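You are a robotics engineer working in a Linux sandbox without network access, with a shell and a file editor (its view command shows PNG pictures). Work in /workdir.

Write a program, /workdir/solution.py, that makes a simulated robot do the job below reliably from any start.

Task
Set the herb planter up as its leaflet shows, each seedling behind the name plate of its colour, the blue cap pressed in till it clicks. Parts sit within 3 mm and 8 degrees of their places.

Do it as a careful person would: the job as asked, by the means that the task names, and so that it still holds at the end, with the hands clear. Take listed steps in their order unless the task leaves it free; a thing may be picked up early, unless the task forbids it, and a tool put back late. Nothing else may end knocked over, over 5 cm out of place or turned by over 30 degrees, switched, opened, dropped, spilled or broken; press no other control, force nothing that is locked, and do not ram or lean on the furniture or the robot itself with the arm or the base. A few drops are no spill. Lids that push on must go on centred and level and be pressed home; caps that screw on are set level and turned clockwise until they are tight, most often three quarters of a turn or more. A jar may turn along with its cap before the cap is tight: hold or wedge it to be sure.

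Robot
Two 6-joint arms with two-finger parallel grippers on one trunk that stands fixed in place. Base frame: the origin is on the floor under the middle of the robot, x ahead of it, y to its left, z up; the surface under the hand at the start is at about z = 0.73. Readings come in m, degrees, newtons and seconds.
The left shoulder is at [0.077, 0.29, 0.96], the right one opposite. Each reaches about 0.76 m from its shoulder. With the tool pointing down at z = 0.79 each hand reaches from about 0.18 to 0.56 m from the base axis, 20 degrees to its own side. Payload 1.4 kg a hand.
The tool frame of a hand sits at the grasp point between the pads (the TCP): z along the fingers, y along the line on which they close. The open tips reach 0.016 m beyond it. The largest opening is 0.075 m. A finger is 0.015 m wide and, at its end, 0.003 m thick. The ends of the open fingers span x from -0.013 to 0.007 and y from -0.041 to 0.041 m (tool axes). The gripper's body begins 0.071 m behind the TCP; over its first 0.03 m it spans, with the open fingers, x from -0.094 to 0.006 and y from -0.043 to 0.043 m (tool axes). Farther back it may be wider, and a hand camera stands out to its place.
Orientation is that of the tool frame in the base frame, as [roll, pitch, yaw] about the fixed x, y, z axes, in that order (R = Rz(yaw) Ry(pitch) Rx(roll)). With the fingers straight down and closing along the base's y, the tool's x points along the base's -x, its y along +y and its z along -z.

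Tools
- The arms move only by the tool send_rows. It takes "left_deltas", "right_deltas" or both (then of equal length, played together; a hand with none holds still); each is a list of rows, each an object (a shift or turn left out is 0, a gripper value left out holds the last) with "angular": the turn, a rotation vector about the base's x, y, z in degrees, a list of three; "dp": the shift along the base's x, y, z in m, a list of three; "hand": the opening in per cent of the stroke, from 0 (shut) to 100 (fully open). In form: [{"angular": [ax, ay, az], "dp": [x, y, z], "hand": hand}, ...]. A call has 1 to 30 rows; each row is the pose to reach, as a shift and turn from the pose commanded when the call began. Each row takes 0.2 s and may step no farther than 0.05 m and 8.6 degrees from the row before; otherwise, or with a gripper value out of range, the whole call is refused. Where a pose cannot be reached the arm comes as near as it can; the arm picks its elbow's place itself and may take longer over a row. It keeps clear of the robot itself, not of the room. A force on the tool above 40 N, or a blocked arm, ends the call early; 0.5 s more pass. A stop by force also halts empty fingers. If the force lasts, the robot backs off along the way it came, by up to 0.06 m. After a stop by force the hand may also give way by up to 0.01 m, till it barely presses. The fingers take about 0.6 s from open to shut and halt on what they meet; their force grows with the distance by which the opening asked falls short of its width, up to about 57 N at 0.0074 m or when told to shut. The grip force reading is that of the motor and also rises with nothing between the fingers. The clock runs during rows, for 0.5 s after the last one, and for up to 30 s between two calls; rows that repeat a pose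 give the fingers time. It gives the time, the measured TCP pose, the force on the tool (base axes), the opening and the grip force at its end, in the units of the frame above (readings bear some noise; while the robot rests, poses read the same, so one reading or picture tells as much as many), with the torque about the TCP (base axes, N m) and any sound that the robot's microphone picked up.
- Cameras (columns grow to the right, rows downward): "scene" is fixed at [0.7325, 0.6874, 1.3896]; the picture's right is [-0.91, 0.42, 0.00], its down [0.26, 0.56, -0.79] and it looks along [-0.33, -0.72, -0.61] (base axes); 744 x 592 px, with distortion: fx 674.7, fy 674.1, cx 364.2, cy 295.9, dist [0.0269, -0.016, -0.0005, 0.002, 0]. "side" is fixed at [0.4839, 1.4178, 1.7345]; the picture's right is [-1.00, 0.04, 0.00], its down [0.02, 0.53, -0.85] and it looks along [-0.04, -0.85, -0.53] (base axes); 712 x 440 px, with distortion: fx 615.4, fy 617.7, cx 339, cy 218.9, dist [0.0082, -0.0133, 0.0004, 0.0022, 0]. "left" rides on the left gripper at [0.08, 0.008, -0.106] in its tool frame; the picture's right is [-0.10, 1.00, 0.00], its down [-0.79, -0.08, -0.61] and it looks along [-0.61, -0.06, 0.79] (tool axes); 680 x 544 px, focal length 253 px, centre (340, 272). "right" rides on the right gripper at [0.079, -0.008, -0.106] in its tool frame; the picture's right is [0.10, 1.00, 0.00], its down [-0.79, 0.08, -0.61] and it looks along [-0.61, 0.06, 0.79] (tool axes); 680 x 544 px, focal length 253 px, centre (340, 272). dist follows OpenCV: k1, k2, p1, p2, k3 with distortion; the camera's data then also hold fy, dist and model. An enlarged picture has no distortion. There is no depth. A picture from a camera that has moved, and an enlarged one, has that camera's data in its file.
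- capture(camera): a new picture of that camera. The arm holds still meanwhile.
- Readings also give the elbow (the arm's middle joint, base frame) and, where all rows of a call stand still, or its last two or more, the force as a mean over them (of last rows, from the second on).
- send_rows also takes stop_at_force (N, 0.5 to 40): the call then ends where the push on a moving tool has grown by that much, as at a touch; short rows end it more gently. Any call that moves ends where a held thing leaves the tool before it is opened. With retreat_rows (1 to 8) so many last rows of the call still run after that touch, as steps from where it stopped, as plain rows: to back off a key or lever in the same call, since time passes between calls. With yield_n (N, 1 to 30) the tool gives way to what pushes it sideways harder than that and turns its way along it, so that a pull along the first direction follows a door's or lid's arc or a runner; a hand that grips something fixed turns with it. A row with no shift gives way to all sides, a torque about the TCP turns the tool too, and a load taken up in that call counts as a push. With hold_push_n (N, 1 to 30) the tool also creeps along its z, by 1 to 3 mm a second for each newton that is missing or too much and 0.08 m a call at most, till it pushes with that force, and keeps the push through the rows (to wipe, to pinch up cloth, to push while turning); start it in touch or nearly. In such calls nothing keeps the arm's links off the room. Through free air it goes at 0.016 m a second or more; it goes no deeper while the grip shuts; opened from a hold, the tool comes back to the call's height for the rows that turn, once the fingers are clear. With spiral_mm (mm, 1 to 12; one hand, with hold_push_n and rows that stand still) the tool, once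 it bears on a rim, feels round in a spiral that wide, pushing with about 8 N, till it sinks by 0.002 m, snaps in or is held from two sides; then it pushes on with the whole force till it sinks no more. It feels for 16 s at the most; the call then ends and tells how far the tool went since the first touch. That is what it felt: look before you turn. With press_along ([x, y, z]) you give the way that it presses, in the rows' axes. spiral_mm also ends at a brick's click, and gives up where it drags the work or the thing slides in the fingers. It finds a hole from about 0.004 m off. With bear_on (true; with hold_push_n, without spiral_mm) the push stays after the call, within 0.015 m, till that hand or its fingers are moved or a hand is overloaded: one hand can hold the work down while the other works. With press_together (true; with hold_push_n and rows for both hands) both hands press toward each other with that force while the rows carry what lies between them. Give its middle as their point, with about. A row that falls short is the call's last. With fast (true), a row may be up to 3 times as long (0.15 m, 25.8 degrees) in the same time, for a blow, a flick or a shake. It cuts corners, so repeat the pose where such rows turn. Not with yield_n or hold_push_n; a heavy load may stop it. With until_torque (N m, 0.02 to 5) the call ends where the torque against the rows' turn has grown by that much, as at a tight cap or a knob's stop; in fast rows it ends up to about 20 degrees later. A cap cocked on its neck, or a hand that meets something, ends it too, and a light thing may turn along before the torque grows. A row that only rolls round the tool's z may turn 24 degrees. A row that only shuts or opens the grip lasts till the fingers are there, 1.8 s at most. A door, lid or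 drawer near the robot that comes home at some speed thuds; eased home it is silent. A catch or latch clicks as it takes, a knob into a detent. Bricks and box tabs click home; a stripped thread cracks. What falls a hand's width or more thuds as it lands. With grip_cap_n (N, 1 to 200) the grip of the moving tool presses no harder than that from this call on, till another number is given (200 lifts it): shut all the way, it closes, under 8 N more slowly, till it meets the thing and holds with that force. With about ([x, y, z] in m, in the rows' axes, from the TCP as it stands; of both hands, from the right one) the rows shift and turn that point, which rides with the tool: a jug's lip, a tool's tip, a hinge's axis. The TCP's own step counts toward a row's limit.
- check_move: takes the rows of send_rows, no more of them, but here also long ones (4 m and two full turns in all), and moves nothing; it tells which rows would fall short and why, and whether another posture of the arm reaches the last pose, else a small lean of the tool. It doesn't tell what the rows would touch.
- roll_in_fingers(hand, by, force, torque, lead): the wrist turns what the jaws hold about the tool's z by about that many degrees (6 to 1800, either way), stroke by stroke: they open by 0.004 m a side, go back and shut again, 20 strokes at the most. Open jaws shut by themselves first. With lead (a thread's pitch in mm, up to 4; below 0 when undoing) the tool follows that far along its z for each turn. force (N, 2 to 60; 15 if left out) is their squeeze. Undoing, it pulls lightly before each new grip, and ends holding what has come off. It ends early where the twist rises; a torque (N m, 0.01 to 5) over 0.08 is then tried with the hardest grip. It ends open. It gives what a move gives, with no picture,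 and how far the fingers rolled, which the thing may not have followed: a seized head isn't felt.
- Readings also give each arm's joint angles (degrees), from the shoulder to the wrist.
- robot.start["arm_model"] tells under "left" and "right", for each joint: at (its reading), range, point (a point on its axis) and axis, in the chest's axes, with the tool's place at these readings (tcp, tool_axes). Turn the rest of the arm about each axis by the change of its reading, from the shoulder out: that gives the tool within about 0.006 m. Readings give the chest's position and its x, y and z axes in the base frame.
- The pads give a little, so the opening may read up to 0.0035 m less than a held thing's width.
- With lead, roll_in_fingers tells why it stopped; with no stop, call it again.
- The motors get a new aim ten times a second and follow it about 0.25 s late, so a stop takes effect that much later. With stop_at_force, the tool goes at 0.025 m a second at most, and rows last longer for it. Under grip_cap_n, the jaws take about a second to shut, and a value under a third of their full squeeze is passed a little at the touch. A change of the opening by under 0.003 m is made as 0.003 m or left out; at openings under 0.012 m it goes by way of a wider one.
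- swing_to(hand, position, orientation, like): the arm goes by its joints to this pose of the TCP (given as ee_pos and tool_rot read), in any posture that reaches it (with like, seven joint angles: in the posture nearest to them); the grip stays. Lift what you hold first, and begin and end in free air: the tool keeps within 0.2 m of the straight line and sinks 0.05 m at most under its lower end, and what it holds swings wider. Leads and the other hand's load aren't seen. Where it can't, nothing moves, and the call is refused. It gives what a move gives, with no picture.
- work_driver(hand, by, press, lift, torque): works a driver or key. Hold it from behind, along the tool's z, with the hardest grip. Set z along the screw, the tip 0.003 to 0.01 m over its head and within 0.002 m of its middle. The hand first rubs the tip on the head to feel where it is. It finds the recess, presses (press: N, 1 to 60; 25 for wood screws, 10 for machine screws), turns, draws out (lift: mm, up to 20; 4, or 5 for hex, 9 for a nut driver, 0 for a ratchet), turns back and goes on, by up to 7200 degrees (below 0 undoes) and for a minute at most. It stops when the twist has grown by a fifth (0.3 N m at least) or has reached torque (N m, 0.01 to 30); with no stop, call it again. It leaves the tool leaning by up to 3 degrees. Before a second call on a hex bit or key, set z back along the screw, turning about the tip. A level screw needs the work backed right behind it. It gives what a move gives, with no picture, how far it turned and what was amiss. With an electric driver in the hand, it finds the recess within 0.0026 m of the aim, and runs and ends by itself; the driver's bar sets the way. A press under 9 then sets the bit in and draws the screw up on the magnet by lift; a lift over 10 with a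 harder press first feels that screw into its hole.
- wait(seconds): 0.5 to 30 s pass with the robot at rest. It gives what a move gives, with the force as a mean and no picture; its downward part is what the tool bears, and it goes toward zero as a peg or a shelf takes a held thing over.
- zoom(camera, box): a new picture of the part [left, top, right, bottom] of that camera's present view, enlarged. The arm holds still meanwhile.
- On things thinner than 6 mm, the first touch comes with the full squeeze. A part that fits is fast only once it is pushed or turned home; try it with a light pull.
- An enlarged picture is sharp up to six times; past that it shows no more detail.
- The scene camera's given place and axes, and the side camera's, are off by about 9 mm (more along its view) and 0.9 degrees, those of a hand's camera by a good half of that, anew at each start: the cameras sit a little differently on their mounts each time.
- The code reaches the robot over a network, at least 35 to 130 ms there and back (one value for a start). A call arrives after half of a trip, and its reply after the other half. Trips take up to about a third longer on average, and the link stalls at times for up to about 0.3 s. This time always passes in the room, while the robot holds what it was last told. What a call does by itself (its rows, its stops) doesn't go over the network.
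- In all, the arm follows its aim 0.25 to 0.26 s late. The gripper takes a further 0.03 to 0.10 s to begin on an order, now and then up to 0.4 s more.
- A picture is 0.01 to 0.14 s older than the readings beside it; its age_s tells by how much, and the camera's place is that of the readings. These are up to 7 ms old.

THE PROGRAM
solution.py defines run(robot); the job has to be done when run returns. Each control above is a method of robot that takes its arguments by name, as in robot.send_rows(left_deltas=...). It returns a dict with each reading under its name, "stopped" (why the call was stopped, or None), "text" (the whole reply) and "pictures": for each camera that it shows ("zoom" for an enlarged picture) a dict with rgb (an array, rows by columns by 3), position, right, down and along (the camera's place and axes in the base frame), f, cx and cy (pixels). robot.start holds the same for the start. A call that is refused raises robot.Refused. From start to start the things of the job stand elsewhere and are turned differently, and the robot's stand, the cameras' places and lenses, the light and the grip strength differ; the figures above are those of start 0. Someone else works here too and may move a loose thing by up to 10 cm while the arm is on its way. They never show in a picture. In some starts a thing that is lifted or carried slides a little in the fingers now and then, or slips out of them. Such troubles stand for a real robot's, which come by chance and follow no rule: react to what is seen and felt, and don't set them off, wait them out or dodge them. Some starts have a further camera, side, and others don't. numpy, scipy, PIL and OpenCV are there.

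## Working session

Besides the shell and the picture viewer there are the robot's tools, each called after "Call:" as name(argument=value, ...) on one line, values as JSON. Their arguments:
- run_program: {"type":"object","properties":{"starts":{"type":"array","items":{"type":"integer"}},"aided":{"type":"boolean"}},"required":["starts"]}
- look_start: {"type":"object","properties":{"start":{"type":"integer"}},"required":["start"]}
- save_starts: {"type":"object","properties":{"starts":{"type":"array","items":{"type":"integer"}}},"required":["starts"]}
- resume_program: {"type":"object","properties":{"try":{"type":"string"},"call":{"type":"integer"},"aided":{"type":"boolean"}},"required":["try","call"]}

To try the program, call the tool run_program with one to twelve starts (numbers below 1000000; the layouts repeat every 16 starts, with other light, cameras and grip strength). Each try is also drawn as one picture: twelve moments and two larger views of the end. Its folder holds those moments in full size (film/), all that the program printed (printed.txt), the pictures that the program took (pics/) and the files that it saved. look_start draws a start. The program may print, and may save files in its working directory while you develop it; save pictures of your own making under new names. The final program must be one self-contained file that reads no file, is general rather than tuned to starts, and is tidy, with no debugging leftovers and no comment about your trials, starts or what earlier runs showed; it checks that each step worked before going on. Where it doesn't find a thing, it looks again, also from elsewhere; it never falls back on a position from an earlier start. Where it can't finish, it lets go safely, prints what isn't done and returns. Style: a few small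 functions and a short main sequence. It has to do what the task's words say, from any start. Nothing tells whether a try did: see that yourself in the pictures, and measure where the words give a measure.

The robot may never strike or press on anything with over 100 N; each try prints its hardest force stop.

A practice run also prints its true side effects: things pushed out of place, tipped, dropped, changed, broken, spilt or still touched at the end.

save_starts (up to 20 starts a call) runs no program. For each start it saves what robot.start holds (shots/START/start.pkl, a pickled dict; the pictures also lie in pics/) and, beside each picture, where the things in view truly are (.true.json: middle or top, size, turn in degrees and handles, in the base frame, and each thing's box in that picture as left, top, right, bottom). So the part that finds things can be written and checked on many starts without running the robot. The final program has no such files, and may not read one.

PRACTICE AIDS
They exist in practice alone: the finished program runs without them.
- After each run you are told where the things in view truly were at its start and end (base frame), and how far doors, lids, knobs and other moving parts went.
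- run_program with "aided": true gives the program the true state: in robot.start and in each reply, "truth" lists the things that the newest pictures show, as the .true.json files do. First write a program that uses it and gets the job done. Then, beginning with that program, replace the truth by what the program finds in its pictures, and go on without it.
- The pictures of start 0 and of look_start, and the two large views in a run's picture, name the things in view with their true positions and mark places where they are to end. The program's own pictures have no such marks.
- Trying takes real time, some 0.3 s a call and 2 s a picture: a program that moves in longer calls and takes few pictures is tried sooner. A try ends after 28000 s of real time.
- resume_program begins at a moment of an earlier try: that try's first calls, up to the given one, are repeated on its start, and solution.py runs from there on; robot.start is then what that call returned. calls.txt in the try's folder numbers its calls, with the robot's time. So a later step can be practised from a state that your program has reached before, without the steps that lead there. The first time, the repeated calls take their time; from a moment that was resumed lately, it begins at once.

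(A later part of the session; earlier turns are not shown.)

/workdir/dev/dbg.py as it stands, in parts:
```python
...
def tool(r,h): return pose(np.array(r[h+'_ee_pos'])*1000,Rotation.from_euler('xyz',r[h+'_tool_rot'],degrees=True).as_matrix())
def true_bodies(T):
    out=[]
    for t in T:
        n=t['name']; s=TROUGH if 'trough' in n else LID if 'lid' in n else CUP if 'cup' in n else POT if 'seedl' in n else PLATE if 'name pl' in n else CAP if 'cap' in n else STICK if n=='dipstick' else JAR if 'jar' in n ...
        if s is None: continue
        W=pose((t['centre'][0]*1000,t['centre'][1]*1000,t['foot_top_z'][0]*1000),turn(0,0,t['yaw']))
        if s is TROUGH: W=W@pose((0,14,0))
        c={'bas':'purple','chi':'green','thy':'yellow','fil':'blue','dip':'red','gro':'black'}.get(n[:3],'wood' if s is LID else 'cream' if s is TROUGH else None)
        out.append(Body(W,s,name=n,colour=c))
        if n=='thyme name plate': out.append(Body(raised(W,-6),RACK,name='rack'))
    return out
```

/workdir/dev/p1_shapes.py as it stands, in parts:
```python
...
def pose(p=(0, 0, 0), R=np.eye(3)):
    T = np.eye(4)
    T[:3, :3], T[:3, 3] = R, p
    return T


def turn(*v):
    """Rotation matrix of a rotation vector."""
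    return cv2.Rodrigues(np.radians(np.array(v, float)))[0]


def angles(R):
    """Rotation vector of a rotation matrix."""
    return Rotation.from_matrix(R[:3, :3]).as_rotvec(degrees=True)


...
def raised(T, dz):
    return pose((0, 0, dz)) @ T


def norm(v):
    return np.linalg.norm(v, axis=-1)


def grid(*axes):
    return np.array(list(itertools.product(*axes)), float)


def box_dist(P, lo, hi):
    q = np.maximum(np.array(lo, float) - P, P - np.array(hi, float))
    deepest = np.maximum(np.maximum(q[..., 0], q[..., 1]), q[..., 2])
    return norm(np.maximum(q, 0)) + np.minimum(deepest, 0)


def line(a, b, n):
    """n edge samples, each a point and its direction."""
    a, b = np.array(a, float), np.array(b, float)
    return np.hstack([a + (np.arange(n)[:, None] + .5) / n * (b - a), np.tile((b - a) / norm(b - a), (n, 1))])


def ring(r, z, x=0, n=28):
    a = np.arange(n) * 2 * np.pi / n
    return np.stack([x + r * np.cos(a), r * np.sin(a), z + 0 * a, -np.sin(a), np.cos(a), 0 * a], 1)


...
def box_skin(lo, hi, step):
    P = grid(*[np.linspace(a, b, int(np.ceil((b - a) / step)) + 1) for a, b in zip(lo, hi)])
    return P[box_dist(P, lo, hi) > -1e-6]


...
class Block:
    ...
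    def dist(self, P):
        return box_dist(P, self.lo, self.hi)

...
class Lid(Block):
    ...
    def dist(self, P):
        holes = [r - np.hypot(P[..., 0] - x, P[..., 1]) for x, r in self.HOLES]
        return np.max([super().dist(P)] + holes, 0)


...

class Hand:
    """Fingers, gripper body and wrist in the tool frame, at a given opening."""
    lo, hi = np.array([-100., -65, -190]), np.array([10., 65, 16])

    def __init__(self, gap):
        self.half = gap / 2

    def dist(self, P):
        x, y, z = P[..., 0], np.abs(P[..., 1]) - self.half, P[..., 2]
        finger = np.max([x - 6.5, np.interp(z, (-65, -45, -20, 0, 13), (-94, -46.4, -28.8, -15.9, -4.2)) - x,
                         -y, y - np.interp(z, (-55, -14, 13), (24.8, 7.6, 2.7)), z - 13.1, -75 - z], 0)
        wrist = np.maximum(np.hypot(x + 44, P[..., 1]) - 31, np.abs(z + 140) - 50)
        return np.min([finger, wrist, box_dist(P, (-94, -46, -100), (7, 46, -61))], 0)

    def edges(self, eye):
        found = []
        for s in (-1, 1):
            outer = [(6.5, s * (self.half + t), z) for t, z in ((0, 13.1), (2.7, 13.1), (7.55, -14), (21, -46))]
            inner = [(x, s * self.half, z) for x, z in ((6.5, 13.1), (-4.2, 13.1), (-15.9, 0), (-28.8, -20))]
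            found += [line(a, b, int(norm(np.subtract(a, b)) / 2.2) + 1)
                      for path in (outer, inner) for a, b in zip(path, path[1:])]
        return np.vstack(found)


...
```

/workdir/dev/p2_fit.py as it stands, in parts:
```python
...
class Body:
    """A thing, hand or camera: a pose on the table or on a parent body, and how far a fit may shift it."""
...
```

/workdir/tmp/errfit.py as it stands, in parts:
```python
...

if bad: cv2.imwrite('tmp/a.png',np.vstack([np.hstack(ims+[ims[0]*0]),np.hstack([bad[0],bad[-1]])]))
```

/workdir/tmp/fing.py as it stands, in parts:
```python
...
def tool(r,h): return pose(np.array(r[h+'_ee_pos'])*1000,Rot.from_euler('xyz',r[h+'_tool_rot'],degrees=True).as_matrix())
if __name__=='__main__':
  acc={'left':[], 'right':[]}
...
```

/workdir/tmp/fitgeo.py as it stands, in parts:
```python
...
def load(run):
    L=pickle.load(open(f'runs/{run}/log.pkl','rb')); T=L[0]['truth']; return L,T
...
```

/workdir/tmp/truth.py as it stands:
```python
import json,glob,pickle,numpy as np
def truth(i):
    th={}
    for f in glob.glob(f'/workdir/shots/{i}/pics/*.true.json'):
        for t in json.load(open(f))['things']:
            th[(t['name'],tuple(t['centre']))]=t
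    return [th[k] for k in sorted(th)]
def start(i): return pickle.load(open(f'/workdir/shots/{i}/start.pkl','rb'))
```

View /workdir/start0/pics/000_scene.png

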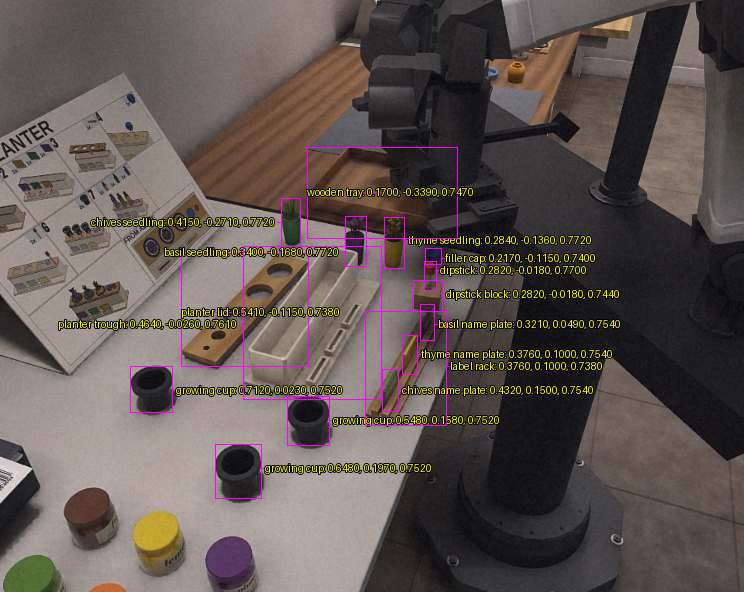

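```bash
cd /workdir; cat > tmp/topdown.py <<'E'
import sys; sys.path.insert(0,'tmp'); sys.path.insert(0,'dev')
from truth import *
from dbg import *
ims=[]
for i in range(16):
    im=np.full((380,480,3),255,np.uint8)
    def px(P): return np.int32(np.c_[240-P[:,1]*.42,370-P[:,0]*.42])
    for s in (1,-1):
        c=px(np.array([[60,300*s]]))[0]
        for r in (489,675): cv2.circle(im,tuple(c),int(r*.42),(220,220,220),1)
        cv2.circle(im,tuple(c),4,(0,0,0),-1)
    for t in truth(i):
        n=t['name']; a,b=np.array(t['size'][:2])*500
        W=pose(np.array(t['centre'])*1000,turn(0,0,t['yaw']))
        col={'bas':(200,0,150),'chi':(0,160,0),'thy':(0,200,220),'fil':(255,0,0),'dip':(0,0,255),'gro':(0,0,0)}.get(n[:3],(0,120,200) if 'lid' in n else (140,140,140))
        if any(k in n for k in('cup','seedl','cap','jar')) or n=='dipstick': cv2.circle(im,tuple(px(W[None,:3,3])[0]),int(a*.42),col,2)
        else:
            cv2.polylines(im,[px(put(W,np.array([[-a,-b,0],[a,-b,0],[a,b,0],[-a,b,0]])))],True,col,1)
            if 'lid' in n or 'trough' in n: cv2.circle(im,tuple(px(put(W,np.array([[-92,0,0]])))[0]),7,col,1)
    cv2.putText(im,str(i),(5,20),0,.7,(0,0,0),2)
    ims.append(im)
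cv2.imwrite('tmp/a.png',np.vstack([np.hstack(ims[k:k+4]) for k in range(0,16,4)]))
E
python tmp/topdown.py && echo ok
```

```text
ok
```

View /workdir/tmp/a.png

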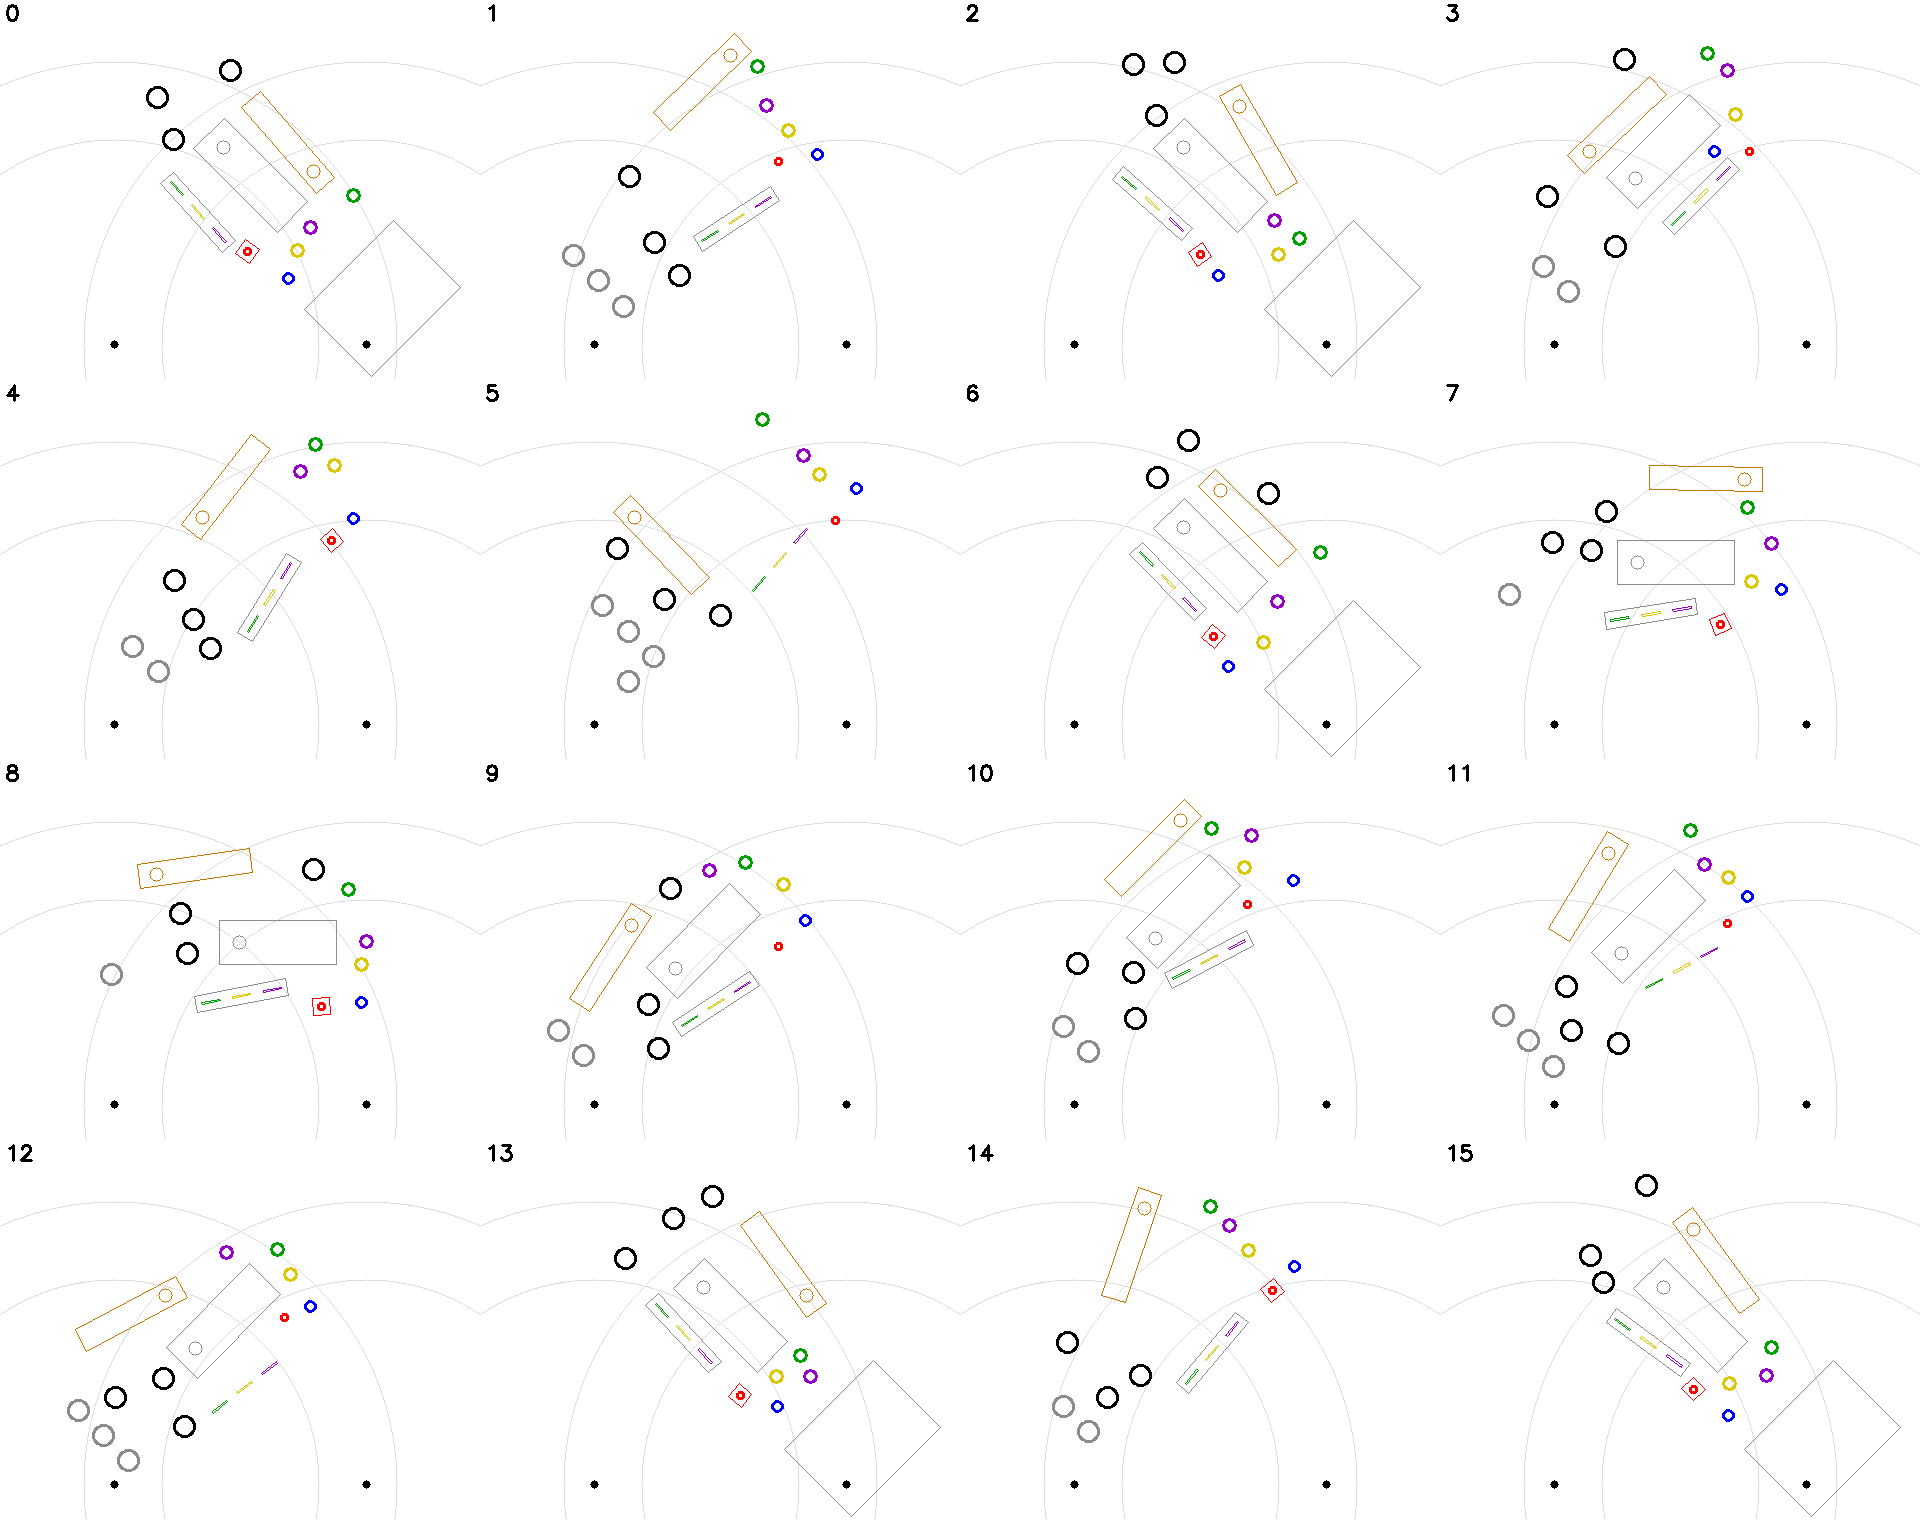

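```bash
cd /workdir; cat > dev/p3_reach.py <<'E'
from p2_fit import *
# ---------------------------------------------------------------- what an arm can reach
# A stance is (bearing, radius) of the wrist about the shoulder, the height of the TCP, and the
# hand's pitch, sideways tilt and roll. Paths that are straight in these terms go round the trunk.

UPPER_ARM, FOREARM, WRIST_LINK, WRIST_TO_TCP = 264, 252.3, 73.7, np.array([44, 0, 166.7])


def stance_of(T, shoulder):
    x, z = T[..., :3, 0], T[..., :3, 2]
    wrist = T[..., :3, 3] - T[..., :3, :3] @ WRIST_TO_TCP - shoulder
    bearing = np.arctan2(wrist[..., 1], wrist[..., 0])
    c, s = np.cos(bearing), np.sin(bearing)
    pitch = np.arctan2(z[..., 0] * c + z[..., 1] * s, z[..., 2]) % (2 * np.pi)
    unrolled = np.stack([np.cos(pitch) * c, np.cos(pitch) * s, -np.sin(pitch)], -1)
    roll = np.arctan2((np.cross(unrolled, x) * z).sum(-1), (unrolled * x).sum(-1))
    tilt = np.arcsin(np.clip(z[..., 0] * s - z[..., 1] * c, -1, 1))
    return np.stack([np.degrees(bearing), norm(wrist[..., :2]), T[..., 2, 3], *np.degrees([pitch, tilt, roll])], -1)


def poses_of(stances, shoulder):
    bearing, radius, height = np.radians(stances[:, 0]), stances[:, 1], stances[:, 2]
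    T = np.tile(np.eye(4), (len(stances), 1, 1))
    T[:, :3, :3] = (Rotation.from_euler("z", bearing[:, None]) * Rotation.from_euler("YXZ", stances[:, 3:], degrees=True)).as_matrix()
    T[:, :3, 3] = shoulder + T[:, :3, :3] @ WRIST_TO_TCP + radius[:, None] * np.c_[np.cos(bearing), np.sin(bearing), 0 * radius]
    T[:, 2, 3] = height
    return T


def leeway(T, shoulder):
    """How many mm the arm could still stretch at these poses, and how many degrees its joints have left."""
    _, radius, _, pitch, tilt, roll = np.moveaxis(stance_of(T, shoulder), -1, 0)
    out = radius - 20 - WRIST_LINK * np.sin(np.radians(pitch))
    up = T[..., 2, 3] - T[..., 2, :3] @ WRIST_TO_TCP - shoulder[2] - WRIST_LINK * np.cos(np.radians(pitch))
    span = np.hypot(out, up)
    bend = np.arccos(np.clip((span ** 2 - UPPER_ARM ** 2 - FOREARM ** 2) / (2 * UPPER_ARM * FOREARM), -1, 1))
    lift = np.arctan2(out, up) - np.arctan2(FOREARM * np.sin(bend), UPPER_ARM + FOREARM * np.cos(bend))
    wrist = pitch - np.degrees(lift + bend) - 13.8
    return UPPER_ARM + FOREARM - span, np.min([88 - abs(wrist), 70 - abs(tilt), 118 - abs(roll), 155 - np.degrees(bend)], 0)
E
cat > tmp/t_ik.py <<'E'
import sys,pickle; sys.path.insert(0,'dev')
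from p3_reach import *
from dbg import tool
L=pickle.load(open('runs/007_start15/log.pkl','rb'))
for e in L[::9]:
    r=e['read']
    for h,sh in (('left',np.array([60,300,960.])),('right',np.array([60,-300,960.]))):
        if h!=e['cam']: continue
        T=tool(r,h); c=stance_of(T,sh); q=r[h+'_joint angles']
        print(h,np.round(c,1),q,round(q[1]+q[3]+q[4],1),np.round(leeway(T,sh),1),np.abs(poses_of(c[None],sh)[0]-T).max().round(6))
E
python tmp/t_ik.py
cat > dev/exp.py <<'E'
from p3_reach import *
from dbg import tool
import pickle
def run(robot):
    sh=np.array([60,-300,960.]); T0=tool(robot.start,'right'); out=[]
    def check(T):
        try: r=robot.check_move(right_deltas=[dict(dp=list((T[:3,3]-T0[:3,3])/1000),angular=list(angles(T[:3,:3]@T0[:3,:3].T)))])
        except robot.Refused as e: return str(e)
        return r['text']
    for c in ([0,260,775,180,0,0],[0,200,775,180,0,0],[30,200,775,180,0,0],[60,260,775,180,0,0]):
        print(c,check(poses_of(np.array([c],float),sh)[0]))
E
cat solution.py
```

```text
left [-18.7 461.6 901.4 163.5  -2.1 -11.2] [18.7, 39.8, 0.0, 68.1, 55.5, 92.1, 11.1] 163.4 [57.  32.5] 0.0
left [-35.1 347.6 924.1 173.6  -7.6 -53. ] [35.1, 15.7, 0.0, 98.4, 59.5, 97.6, 53.0] 173.6 [134.5  28.5] 0.0
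left [-3.500e+01  4.338e+02  8.563e+02  1.630e+02  9.000e-01 -1.000e-01] [35.0, 35.1, 0.0, 86.4, 41.4, 89.1, 0.1] 162.9 [100.1  46.5] 0.0
right [ 18.2 457.1 910.5 167.9   5.5  22.1] [18.2, 40.0, 0.0, 65.5, 62.4, 95.5, 22.1] 167.9 [51.8 25.6] 0.0
right [ 26.1 374.5 899.6 178.7   3.6  61.1] [26.1, 24.0, 0.0, 93.2, 61.5, 93.7, 61.0] 178.7 [119.1  26.6] 0.0
right [ 3.500e+01  4.363e+02  8.548e+02  1.591e+02 -0.000e+00  2.000e-01] [35.0, 34.9, 0.0, 87.6, 36.5, 90.0, 0.2] 159.0 [103.5  51.5] 0.0
import sys
sys.path.insert(0,'/workdir/dev')
from exp import run
```

Call:
run_program(starts=[8])

```text
start 8: the program ran to its end; ended at 0 s after 4 calls; force stops 0; side effects: none; picture: runs/008_start8/film.png
truly, at the start (base frame, m): planter lid middle [0.622, 0.107, 0.738], turned -82.0 degrees; growing cup middle [0.515, 0.141, 0.752], turned 13.0 degrees; basil seedling middle [0.449, -0.3, 0.772], turned -111.0 degrees; basil name plate middle [0.334, -0.078, 0.754], turned -79.0 degrees; growing cup middle [0.42, 0.126, 0.752], turned 52.0 degrees; chives seedling middle [0.572, -0.258, 0.772], turned 139.0 degrees; chives name plate middle [0.305, 0.069, 0.754], turned -79.0 degrees; growing cup middle [0.621, -0.174, 0.752], turned -74.0 degrees; thyme seedling middle [0.395, -0.29, 0.772], turned -90.0 degrees; thyme name plate middle [0.32, -0.004, 0.754], turned -79.0 degrees; dipstick middle [0.294, -0.194, 0.77], turned -87.0 degrees; filler cap middle [0.304, -0.29, 0.74], turned -75.0 degrees; dipstick block middle [0.294, -0.194, 0.744], turned -87.0 degrees; label rack middle [0.32, -0.004, 0.738], turned -79.0 degrees; plum jar middle [0.37, 0.305, 0.753], turned -108.0 degrees; planter trough middle [0.446, -0.09, 0.761],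 turned -90.0 degrees
truly, at the end (base frame, m): planter lid middle [0.622, 0.107, 0.738], turned -82.0 degrees; growing cup middle [0.515, 0.141, 0.752], turned 13.0 degrees; basil seedling middle [0.449, -0.3, 0.772], turned -111.0 degrees; basil name plate middle [0.334, -0.078, 0.754], turned -79.0 degrees; growing cup middle [0.42, 0.126, 0.752], turned 52.0 degrees; chives seedling middle [0.572, -0.258, 0.772], turned 139.0 degrees; chives name plate middle [0.305, 0.069, 0.754], turned -79.0 degrees; growing cup middle [0.621, -0.174, 0.752], turned -74.0 degrees; thyme seedling middle [0.395, -0.29, 0.772], turned -90.0 degrees; thyme name plate middle [0.32, -0.004, 0.754], turned -79.0 degrees; dipstick middle [0.294, -0.194, 0.77], turned -87.0 degrees; filler cap middle [0.304, -0.29, 0.74], turned -75.0 degrees; dipstick block middle [0.294, -0.194, 0.744], turned -87.0 degrees; label rack middle [0.32, -0.004, 0.738], turned -79.0 degrees; plum jar middle [0.37, 0.305, 0.753], turned -108.0 degrees; planter trough middle [0.446, -0.09, 0.761], turned -90.0 degrees
[0, 260, 775, 180, 0, 0] every row is in reach
[0, 200, 775, 180, 0, 0] every row is in reach
[30, 200, 775, 180, 0, 0] right hand would fall short: row 1 (row 1: the arm would meet the robot's body; short by 0.01 m and 1.0 degrees; no clear posture reaches the last pose from here; it does with the tool turned by [-8.0, 13.0, 0.0] degrees about the base axes)
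[60, 260, 775, 180, 0, 0] right hand would fall short: row 1 (row 1: the arm would meet the robot's body; short by 0.072 m and 16.0 degrees; no clear posture reaches the last pose from here)
```

```bash
cd /workdir; cat > dev/exp.py <<'E'
from p3_reach import *
from dbg import tool
import pickle,re
def run(robot):
    SH={'right':np.array([60,-300,960.]),'left':np.array([60,300,960.])}
    r=robot.start
    def rows(h,c1,n=20):
        T0=tool(r,h); c0=stance_of(T0,SH[h])
        return [dict(dp=list((T[:3,3]-T0[:3,3])/1000),angular=list(angles(T[:3,:3]@T0[:3,:3].T))) for T in poses_of(np.linspace(c0,c1,n+1)[1:],SH[h])]
    r=robot.send_rows(left_deltas=rows('left',[30,320,1020,170,0,0]),right_deltas=rows('right',[10,380,900,180,0,0]))
    print(r['text'])
    T0=tool(r,'right'); out=[]
    rng=np.random.default_rng(0)
    while len(out)<900:
        c=np.array([rng.uniform(-30,85),rng.uniform(130,420),rng.uniform(745,900),rng.uniform(125,195),rng.uniform(-30,30),rng.uniform(-115,115)])
        T=poses_of(c[None],SH['right'])[0]; a,b=leeway(T,SH['right'])
        if a<5 or b<3: continue
        cam=put(T,np.array([80,0,-106.])); W=put(T,-WRIST_TO_TCP)
        if min(cam[0],W[0])>300: continue
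        try: t=robot.check_move(right_deltas=[dict(dp=list((T[:3,3]-T0[:3,3])/1000),angular=list(angles(T[:3,:3]@T0[:3,:3].T)))])['text']
        except robot.Refused as e: t=str(e)
        out.append((c,T,t))
    pickle.dump(out,open('log.pkl','wb'))
E
```

```text
(no output)
```

Call:
run_program(starts=[5])

```text
start 5: the program ran to its end; ended at 65 s after 901 calls; force stops 0; side effects: none; picture: runs/009_start5/film.png
truly, at the start (base frame, m): planter lid middle [0.488, 0.14, 0.738], turned -136.0 degrees; growing cup middle [0.32, -0.002, 0.752], turned -160.0 degrees; basil seedling middle [0.702, -0.198, 0.772], turned -37.0 degrees; basil name plate middle [0.509, -0.192, 0.754], turned -41.0 degrees; growing cup middle [0.48, 0.243, 0.752], turned -37.0 degrees; chives seedling middle [0.786, -0.102, 0.772], turned -20.0 degrees; chives name plate middle [0.396, -0.093, 0.754], turned -41.0 degrees; growing cup middle [0.359, 0.132, 0.752], turned 147.0 degrees; thyme seedling middle [0.656, -0.238, 0.772], turned -130.0 degrees; thyme name plate middle [0.453, -0.143, 0.754], turned -41.0 degrees; dipstick middle [0.546, -0.275, 0.77], turned -62.0 degrees; filler cap middle [0.622, -0.324, 0.74], turned -32.0 degrees; plum jar middle [0.223, 0.159, 0.753], turned -63.0 degrees; lemon jar middle [0.283, 0.219, 0.753], turned -45.0 degrees; fig jar middle [0.343, 0.279, 0.753], turned -27.0 degrees; cherry jar middle [0.163, 0.219, 0.753], turned -72.0 degrees
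truly, at the end (base frame, m): planter lid middle [0.488, 0.14, 0.738], turned -136.0 degrees; growing cup middle [0.32, -0.002, 0.752], turned -160.0 degrees; basil seedling middle [0.702, -0.198, 0.772], turned -37.0 degrees; basil name plate middle [0.509, -0.192, 0.754], turned -41.0 degrees; growing cup middle [0.48, 0.243, 0.752], turned -37.0 degrees; chives seedling middle [0.786, -0.102, 0.772], turned -20.0 degrees; chives name plate middle [0.396, -0.093, 0.754], turned -41.0 degrees; growing cup middle [0.359, 0.132, 0.752], turned 147.0 degrees; thyme seedling middle [0.656, -0.238, 0.772], turned -130.0 degrees; thyme name plate middle [0.453, -0.143, 0.754], turned -41.0 degrees; dipstick middle [0.546, -0.275, 0.77], turned -62.0 degrees; filler cap middle [0.622, -0.324, 0.74], turned -32.0 degrees; label rack middle [0.453, -0.143, 0.738], turned -41.0 degrees; dipstick block middle [0.546, -0.275, 0.744], turned -62.0 degrees; address label middle [0.403, 0.389, 0.805], turned -45.0 degrees; label feeder middle [0.421, 0.407, 0.767], turned -45.0 degrees
clock: 4.6
left_ee_pos: [0.327, 0.4518, 1.021]
left_tool_rot: [-179.9, 10.2, -149.4]
left_wrist_force: [4.0, 1.1, 1.7]
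left_wrist_torque: [-0.01, -0.01, 0.07]
left_finger_gap: 0.075
left_grasp_force: 0.1
left_joint angles: [-29.7, 8.6, 0.0, 85.1, 76.1, 90.1, 0.9]
left_elbow: [0.1121, 0.329, 1.2211]
right_ee_pos: [0.3887, -0.2433, 0.9016]
right_tool_rot: [179.6, -0.5, -169.1]
right_wrist_force: [-4.9, -0.9, -1.4]
right_wrist_torque: [0.01, 0.07, 0.06]
right_finger_gap: 0.075
right_grasp_force: 0.0
right_joint angles: [9.8, 25.6, 0.0, 91.2, 63.8, 89.7, -1.1]
right_elbow: [0.1921, -0.277, 1.1979]
left joints allow a turn about the tool's z of: [120.0, -120.0]
right joints allow a turn about the tool's z of: [120.0, -120.0]
chest position: [-0.0001, 0.0001, 0.9602]
chest axes: [[1.0, 0.0, 0.0], [0.0, 1.0, 0.0], [0.0, 0.0, 1.0]]
```

```bash
cd /workdir; cat > tmp/t_self.py <<'E'
import sys,pickle,re,collections; sys.path.insert(0,'dev')
from p3_reach import *
from scipy.optimize import differential_evolution
L=pickle.load(open('runs/009_start5/log.pkl','rb'))
print(collections.Counter(re.sub(r'[-\d.]+','#',t)[:90] for c,T,t in L))
bad=np.array(['body' in t for c,T,t in L]); ok=np.array(['every row' in t for c,T,t in L])
Ts=np.array([T for c,T,t in L])
def spheres(T):  # centres, radii
    P=np.array([[0,0,0],[-10,0,-35],[-20,0,-80],[-70,0,-80],[-44,0,-125],[-44,0,-167],[85,0,-113]],float)
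    return np.einsum('nij,kj->nki',T[:,:3,:3],P)+T[:,None,:3,3]
S=spheres(Ts)
def clear(p):
    rad=np.array([30,40,40,40,35,40,p[0]])
    d1=box_dist(S,(-200,-p[2],p[3]),(p[1],p[2],p[4]))
    d2=np.hypot(S[...,0],S[...,1])-p[5]
    d3=np.hypot(S[...,0]-60,S[...,1]+300)-p[6]
    return (np.minimum(np.minimum(d1,d2),d3)-rad).min(1)
def loss(p):
    d=clear(p); return np.sum(1/(1+np.exp(-np.clip(d[bad]/2,-30,30))))+np.sum(1/(1+np.exp(np.clip(d[ok]/2,-30,30))))
r=differential_evolution(loss,[(0,80),(50,260),(200,450),(700,900),(860,1000),(0,150),(0,100)],seed=0,maxiter=60,tol=1e-3)
print(r.x.round(0),r.fun); d=clear(r.x); print('bad but clear',np.sort(d[bad])[-15:].round(0),'ok but hit',np.sort(d[ok])[:15].round(0))
im=np.full((700,1400,3),255,np.uint8)
for s,b,o in zip(S,bad,ok):
    k=s[:,0].argmin()
    col=(0,0,255) if b else (0,160,0) if o else (255,0,0)
    cv2.circle(im,(int(-s[k,1]*1.2+50),int(600-s[k,0]*1.6)),3,col,-1 if k==6 else 1)
    cv2.circle(im,(int(s[k,0]*1.6+850),int(700-(s[k,2]-700)*1.8)),3,col,-1 if k==6 else 1)
cv2.imwrite('tmp/a.png',im)
E
python tmp/t_self.py
```

```text
Counter({'every row is in reach': 542, "right hand would fall short: row # (row #: the arm would meet the robot's body; short by #": 356, 'right hand would fall short: row # (row #: joint # at its end (# is at the shoulder); shor': 2})
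[  6. 173. 411. 748. 860.  71.  70.] 47.7612954702749
bad but clear [-1. -1. -1. -1. -0.  0.  1.  1.  2.  3.  5.  7.  8.  9. 12.] ok but hit [-82. -31. -28. -24. -24. -17. -17. -14. -13. -11. -11. -11. -10. -10.
  -9.]
```

View /workdir/tmp/a.png

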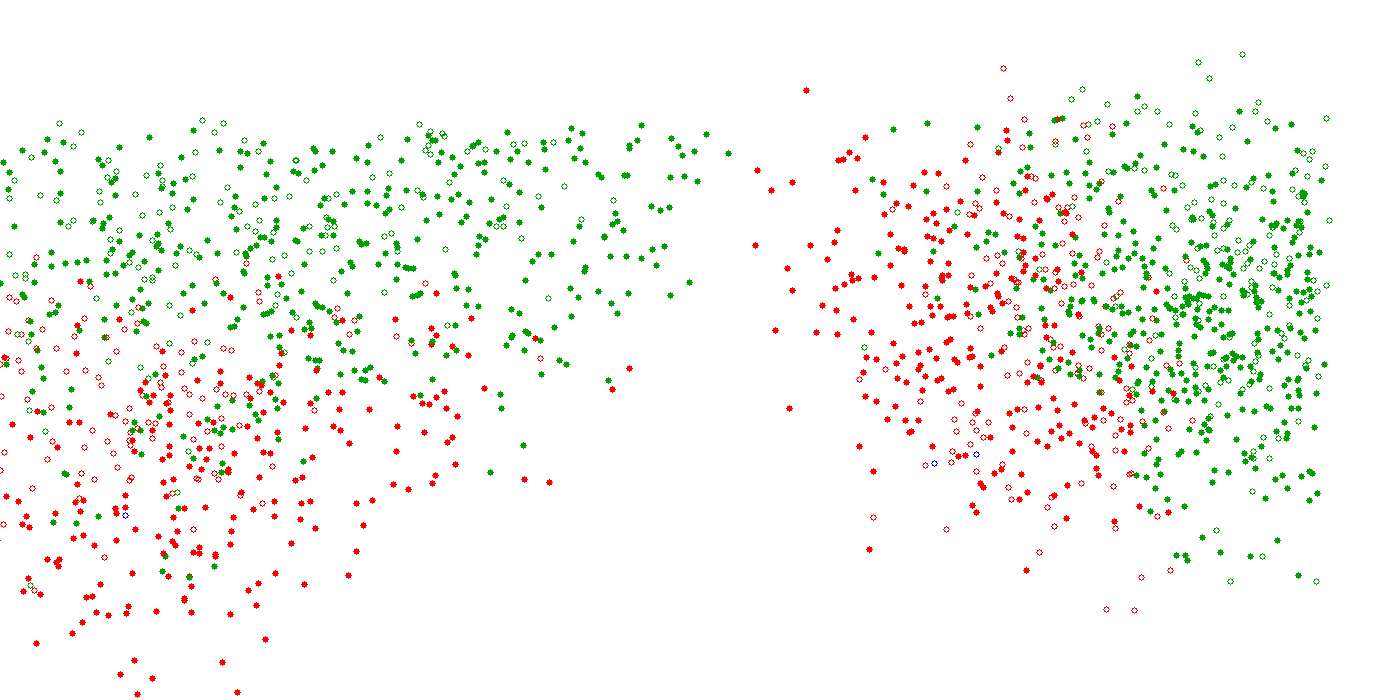

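```bash
cd /workdir; python - <<'E'
import re
s=open('dev/p1_shapes.py').read()
s=s.replace('''    def __init__(self, gap):
        self.half = gap / 2
''','''    bulk = np.vstack([box_skin((-94, -45, -100), (7, 45, -68), 23), box_skin((70, -20, -130), (100, 20, -100), 20),
                      line((7, 0, -115), (70, 0, -115), 4)[:, :3]] + [ring(36, z, -44, 10)[:, :3] for z in (-125, -160, -200)])

    def __init__(self, gap):
        self.half = gap / 2
        self.fingers = np.array([(x, s * (self.half + y), z) for s in (-1, 1) for z, back, thick in FINGER
                                 for x in np.linspace(back, 7, 3 + int(back < -25) * 2) for y in (0, thick)])
        self.skin = np.vstack([self.fingers, self.bulk])
''')
s=s.replace('''class Hand:''','''FINGER = [(15.5, -4, 3), (8, -9, 3.7), (0, -16, 5.1), (-10, -23, 6.9), (-20, -29, 10), (-32, -38, 15), (-45, -47, 21), (-57, -75, 25)]


class Hand:''')
open('dev/p1_shapes.py','w').write(s)
E
cat > tmp/t_self.py <<'E'
import sys,pickle,re,collections; sys.path.insert(0,'dev')
from p3_reach import *
from scipy.optimize import differential_evolution
L=pickle.load(open('runs/009_start5/log.pkl','rb'))
bad=np.array(['body' in t for c,T,t in L]); ok=np.array(['every row' in t for c,T,t in L])
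Ts=np.array([T for c,T,t in L]); P=Hand(75).skin; print(len(P)); P=P[::3]
S=(np.einsum('nij,kj->nki',Ts[:,:3,:3],P)+Ts[:,None,:3,3]).astype(np.float32)
def clear(p):
    d1=box_dist(S,(-200,-p[1],p[2]),(p[0],p[1],p[3]))
    d2=box_dist(S,(-200,-p[5],700),(p[4],p[5],p[6]))
    return np.minimum(d1,d2).min(1)
def loss(p):
    d=clear(p); return 4*np.sum(1/(1+np.exp(-np.clip(d[bad]/2,-30,30))))+np.sum(1/(1+np.exp(np.clip(d[ok]/2,-30,30))))
r=differential_evolution(loss,[(120,260),(50,450),(700,850),(820,1000),(50,200),(200,450),(820,1000)],seed=0,maxiter=40,popsize=8,tol=1e-3,polish=False)
print(r.x.round(0),r.fun); d=clear(r.x); print('bad but clear',np.sort(d[bad])[-15:].round(0),'ok but hit',np.sort(d[ok])[:25].round(0),(d[ok]<0).sum())
E
time python tmp/t_self.py
```

```text
266
[167. 415. 750. 866.  84. 316. 912.] 83.75075726887954
bad but clear [-4. -3. -3. -2.  1.  3.  5.  6.  7. 12. 15. 22. 23. 41. 49.] ok but hit [-42. -17. -14. -10.  -9.  -9.  -9.  -8.  -7.  -6.  -6.  -6.  -6.  -6.
  -5.  -5.  -5.  -4.  -3.  -3.  -3.  -3.  -2.  -2.  -2.] 34
real	0m11.086s
user	0m8.878s
sys	0m2.398s
```

```bash
cd /workdir; cat >> tmp/t_self.py <<'E'
for k in np.argsort(-d*bad)[:9]: print(L[k][0].round(0),L[k][1][:3,3].round(0),round(d[k]),L[k][2][60:130])
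for k in np.argsort(d+1000*~ok)[:3]: print(L[k][0].round(0),L[k][1][:3,3].round(0),round(d[k]),L[k][2][60:130])
E
python tmp/t_self.py
```

```text
266
[167. 415. 750. 866.  84. 316. 912.] 83.75075726887954
bad but clear [-4. -3. -3. -2.  1.  3.  5.  6.  7. 12. 15. 22. 23. 41. 49.] ok but hit [-42. -17. -14. -10.  -9.  -9.  -9.  -8.  -7.  -6.  -6.  -6.  -6.  -6.
  -5.  -5.  -5.  -4.  -3.  -3.  -3.  -3.  -2.  -2.  -2.] 34
[ 16. 190. 878. 162.  -6.  -1.] [ 246. -229.  878.] 49 t the robot's body; short by 0.003 m and 0.0 degrees; no clear posture
[-21. 161. 878. 150.   4.   1.] [ 248. -384.  878.] 41 t the robot's body; short by 0.01 m and 2.0 degrees; no clear posture 
[-10. 145. 857. 148.   1.  -2.] [ 252. -337.  857.] 23 t the robot's body; short by 0.01 m and 2.0 degrees; no clear posture 
[  4. 189. 872. 179.  -7. -15.] [ 208. -283.  872.] 22 t the robot's body; short by 0.004 m and 0.0 degrees; no clear posture
[  7. 159. 878. 178. -29. -23.] [ 176. -219.  878.] 15 t the robot's body; short by 0.034 m and 6.0 degrees; no clear posture
[-11. 189. 837. 180.  27.  13.] [ 190. -395.  837.] 12 t the robot's body; short by 0.032 m and 6.0 degrees; no clear posture
[  6. 180. 845. 182. -13.  -3.] [ 187. -253.  845.] 7 t the robot's body; short by 0.032 m and 2.0 degrees; no clear posture
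[ 72. 352. 851. 162.  25. -94.] [286.  44. 851.] 6 t the robot's body; short by 0.021 m and 10.0 degrees; no clear postur
[  54.  138.  848.  174.   25. -105.] [ 244. -230.  848.] 5 t the robot's body; short by 0.017 m and 16.0 degrees; no clear postur
[ 83. 382. 896. 194. -26.  22.] [  9.  16. 896.] -42 
[ 60. 233. 838. 181.  26.  46.] [ 200. -150.  838.] -17 
[ 77. 316. 883. 151.  30.  77.] [190.  69. 883.] -14 
```

```bash
cd /workdir; python - <<'E'
s=open('dev/p3_reach.py').read()
s=s.replace('''    return UPPER_ARM + FOREARM - span, np.min([88 - abs(wrist), 70 - abs(tilt), 118 - abs(roll), 155 - np.degrees(bend)], 0)
''','''    return UPPER_ARM + FOREARM - span, np.min([88 - abs(wrist), 70 - abs(tilt), 118 - abs(roll), (radius - 185) / 3], 0)
''')
s+='''

def puts(poses, P):
    return P @ poses[:, :3, :3].transpose(0, 2, 1) + poses[:, None, :3, 3]


def clearances(P, bodies, most=25):
    """How near each cloud of points comes to the table and to each body: an array of clouds by obstacles."""
    found, flat = [P[..., 2].min(1) - TABLE], P.reshape(-1, 3)
    for body in bodies:
        corners = put(body.world, grid(*zip(body.shape.lo, body.shape.hi)))
        near = np.flatnonzero(flat[:, 2] < corners[:, 2].max() + most)
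        near = near[(np.abs(flat[near] - corners.mean(0)) < np.ptp(corners, axis=0) / 2 + most).all(1)]
        d = np.full(len(flat), float(most))
        d[near] = body.shape.dist(put(inv(body.world), flat[near]))
        found.append(d.reshape(P.shape[:2]).min(1))
    return np.array(found).T


def shortfall(value, least, ample):
    """A cost that is nothing from an ample value on and rules out a value under the least."""
    return np.where(value < least, 1000, 3 * np.clip((ample - value) / (ample - least), 0, 1) ** 2)


def pose_costs(poses, shoulder, opening, bodies):
    """How awkward it is to come down to each of these tool poses with the fingers open."""
    stretch, joints = np.minimum(leeway(poses, shoulder), leeway(raised(poses, 50), shoulder))
    cost = shortfall(stretch, 1, 30) + shortfall(joints, 4, 16) + (stance_of(poses, shoulder)[:, 4:] ** 2) @ (3e-4, 4e-5)
    hand, fine = Hand(opening), cost < 1000
    for points, least, ample in ((hand.bulk, 3, 20), (hand.fingers, .5, 7)):
        if fine.any():
            swept = np.hstack([puts(raised(poses[fine], dz), points) for dz in (0, 14, 30)])
            cost[fine] += shortfall(clearances(swept, bodies), least, ample).sum(1)
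            fine = cost < 1000
    return cost


# ---------------------------------------------------------------- choosing grips


class Grip:
    """A way to hold a part: tool poses in the part's frame that its symmetry makes equal."""

    def __init__(self, point, spins, lean, depth, width, opening, cost):
        pad = pose((2.5 - .32 * depth, 0, 15.5 - depth))
        self.poses = np.array([pose(point, turn(0, 0, spin) @ turn(0, 180 - lean, 0)) @ inv(pad) for spin in spins])
        self.width, self.opening, self.cost = width, opening, cost + (lean / 35) ** 2


def round_grips(height, width, depths):
    return [Grip((0, 0, height), range(0, 360, 12), lean, depth, width, min(75, width + 26), cost)
            for lean in (-25, -12, 0, 12, 22, 32, 42, 50, 56, 61, 65, 68) for depth, cost in depths]


LEANS = (-24, -12, 0, 12, 22, 32, 42, 52)
GRIPS = {
    PLATE: [Grip((0, 0, 29), [spin], lean, 10, 4, 24, 0) for spin in (0, 180) for lean in (-36, *LEANS)],
    LID: [Grip((x, 0, 12), [spin], lean, 7, 58, 75, ((x - 7) / 70) ** 2)
          for x in (-100, -60, -25, 7, 40, 70, 105) for spin in (0, 180) for lean in LEANS]
    + [Grip((x, 0, 12), [spin], lean, 7, 24, 44, 1 + abs(x) / 70) for x in (-60, 4) for spin in (90, 270) for lean in LEANS],
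    CUP: round_grips(40.5, 51.4, [(9, 0), (6, 1), (4, 3)]),
    POT: round_grips(46, 32, [(9, 0), (6, 1), (4, 3)]),
    CAP: round_grips(16, 27, [(6, 0)]),
    STICK: round_grips(61, 16, [(8, 0)]),
}


def grip_costs(part, T, shoulders, bodies):
    """For each arm and grip, the cost of holding the part at the pose T, and the best of the equal tool poses."""
    bodies = [b for b in bodies if b is not part and norm(b.world[:2, 3] - T[:2, 3]) < 450] + [Body(T, part.shape)]
    costs = np.array([[pose_costs(T @ grip.poses, shoulder, grip.opening, bodies) for grip in GRIPS[part.shape]]
                      for shoulder in shoulders])
    return costs.min(2) + [grip.cost / 2 for grip in GRIPS[part.shape]], costs.argmin(2)


def next_move(part, goal, rests, shoulders, bodies):
    """The first of the fewest and easiest moves that bring the part to its goal, by way of rests if need be.

    Returns the arm's number, the grip, the tool pose in the part's frame and where the part goes; or None.
    """
    stops = [goal, part.world]
    tables = [grip_costs(part, T, shoulders, bodies) for T in stops]
    if (tables[0][0] + tables[1][0]).min() > 9:
        stops += rests
        tables += [grip_costs(part, T, shoulders, bodies) for T in rests]
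    costs = np.array([table[0] for table in tables])
    hops = (costs[:, None] + costs).min((2, 3)) + 5 + 1000 * np.eye(len(stops))
    to_go = np.r_[0, np.full(len(stops) - 1, 1000.)]
    for _ in range(3):
        to_go = np.minimum(to_go, (hops + to_go).min(1))
    stop = (hops[1] + to_go).argmin()
    if hops[1, stop] + to_go[stop] < 1000:
        arm, k = np.unravel_index((costs[1] + costs[stop]).argmin(), costs.shape[1:])
        return arm, GRIPS[part.shape][k], GRIPS[part.shape][k].poses[tables[1][1][arm, k]], stops[stop], to_go[1]
'''
open('dev/p3_reach.py','w').write(s)
E
cat > tmp/t_plan.py <<'E'
import sys,time; sys.path.insert(0,'dev'); sys.path.insert(0,'tmp')
from p3_reach import *
from dbg import true_bodies
from truth import truth
SH=[np.array([60,300,960.]),np.array([60,-300,960.])]
TRUNK=Body(np.eye(4),Block((0,-420,700),(175,420,880)))
def world(i):
    B=true_bodies(truth(i))
    if not any(b.shape is TROUGH for b in B):
        c={1:(500,40),4:(500,40),5:(560,-10),14:(500,40)}[i]
        B.append(Body(pose((*c,730),turn(0,0,-45))@pose((0,14,0)),TROUGH,name='trough'))
    for b in list(B):
        if b.shape is STICK: B.append(Body(raised(b.T,-6),STAND,name='stand'))
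    return B
def job(B):
    tr=[b for b in B if b.shape is TROUGH][0].T; by=lambda s,c=None:[b for b in B if b.shape is s and c in(None,b.colour)]
    C=('purple','green','yellow'); top=70.5
    for c,x in zip(C,CUP_X): yield by(PLATE,c)[0],tr@pose((x,SLOT_Y,FLOOR_Z)),0
    yield by(LID)[0],tr@pose((0,0,54.5)),1
    yield by(CAP)[0],tr@pose((CAP_X,0,top-8)),0
    yield by(STICK)[0],tr@pose((STICK_X,0,top-54)),4
    for b,x in zip(by(CUP),CUP_X): yield b,tr@pose((x,0,top-36.4)),7
    for c,x in zip(C,CUP_X): yield by(POT,c)[0],tr@pose((x,0,top-36.4+3)),7
if __name__=='__main__':
  for i in (map(int,sys.argv[1:]) if sys.argv[1:] else range(16)):
    B=world(i); tr=[b for b in B if b.shape is TROUGH][0].T; line_=[]; t0=time.time()
    spots=[b.T[:3,3].copy() for b in B if b.shape in (CUP,POT,CAP,LID)]
    for part,goal,drop in job(B):
        g=raised(goal,drop); s=''
        if part.shape is LID: rests=[tr@pose((0,0,55.5),turn(0,0,a)) for a in (180,60,90,120,240,270,300)]
        else:
            rests=[pose(p) for p in spots]; rests=[T for T in rests if clearances(put(T,part.shape.skin)[None],[b for b in B])[0,1:].min()>15]
        for hop in range(4):
            m=next_move(part,g,rests,SH,B+[TRUNK])
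            if m is None: s+='FAIL'; break
            arm,grip,G,stop,c=m
            lean=round(np.degrees(np.arccos(-G[2,2])))*(1 if G[2,0]<=0 else -1)
            s+=f"{'LR'[arm]}{lean}"+(('b' if grip.width<30 else 'w')+str(int(put(G,np.array([0,0,8.]))[0].round())) if part.shape is LID else '')+(f'({c-5:.0f})' if hop==0 else '')
            part.T=stop
            if stop is g: break
            s+='>'
        part.T=goal; line_.append(s)
    print(i,' | '.join(' '.join(line_[a:b]) for a,b in((0,3),(3,4),(4,6),(6,9),(9,12))),round(time.time()-t0),flush=True)
E
python tmp/t_plan.py
```

```text
0 L12(1) L0(1) R12(0) | R0b4(4) | FAIL R0(1) | L32(2) L32(2) L61(9) | L32(2) R22(1) R12(1) 3
1 L22(1) L12(0) L22(1) | L42w70(13)>L22b-60 | FAIL L56(8) | L-12(2) L12(0) L32(1) | R32(2) R56(4) R32(2) 5
2 L0(1) L0(1) L0(1) | R12w7(1) | R-25(6) R0(1) | L32(2) L50(5) L56(7) | R32(2) R22(1) R12(1) 3
3 L22(3) L12(0) L22(1) | L22w7(2) | FAIL L56(8) | L0(0) L22(0) L56(6) | R56(5) FAIL R42(3) 4
4 L22(1) R0(2) L22(1) | FAIL | FAIL L56(8) | L0(0) L12(0) L32(1) | R42(2) R61(7) R42(3) 5
5 R22(4) L22(1) L32(6) | L32b-60(7) | FAIL R56(8) | L22(0) L32(1) L42(2) | R42(5) FAIL R42(3) 4
6 L12(1) L0(1) R12(0) | R12w40(1) | FAIL R0(1) | R32(1) L42(2) L61(11) | L32(2) R22(1) R12(1) 3
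7 L0(0) L0(0) R0(0) | FAIL | R0(2) R0(1) | L0(0) L12(0) L22(1) | R32(2) R22(1) R12(1) 5
8 R0(0) R0(0) R0(0) | L32b4(4) | R0(2) R0(1) | L22(1) L32(1) R32(2) | R22(1) R22(1) R0(1) 3
9 L0(0) L0(1) L12(0) | L12b4(3) | R-25(5) R-25(4) | L-12(2) L0(0) L22(0) | L42(2) R42(3) R22(2) 3
10 L22(1) L12(0) L22(1) | L42w40(13)>L32b-60 | FAIL L56(8) | L0(0) L22(0) L32(1) | R56(6) FAIL R42(3) 5
11 L22(1) L0(0) L12(0) | L12b4(5) | FAIL L56(8) | L-12(2) L-12(2) L22(0) | R42(3) R56(9) R32(2) 3
12 L12(0) R-12(3) L12(0) | L12b4(2) | R-25(5) R-25(4) | L-12(2) L0(0) L22(0) | L42(2) R32(2) R22(2) 3
13 L12(1) L0(1) L0(1) | R22w7(8)>R0w40 | R0(2) R0(1) | L32(2) L50(4) FAIL | R32(2) R22(1) R12(1) 5
14 L22(1) L12(0) L22(1) | L22w40(10)>L22b-60 | FAIL L56(8) | L0(0) L12(0) L32(1) | R42(6) FAIL R32(2) 6
15 L0(1) L0(1) R12(0) | R12w70(2) | R-12(8) R0(1) | L32(2) L32(2) FAIL | L32(2) R22(1) R12(1) 3
```

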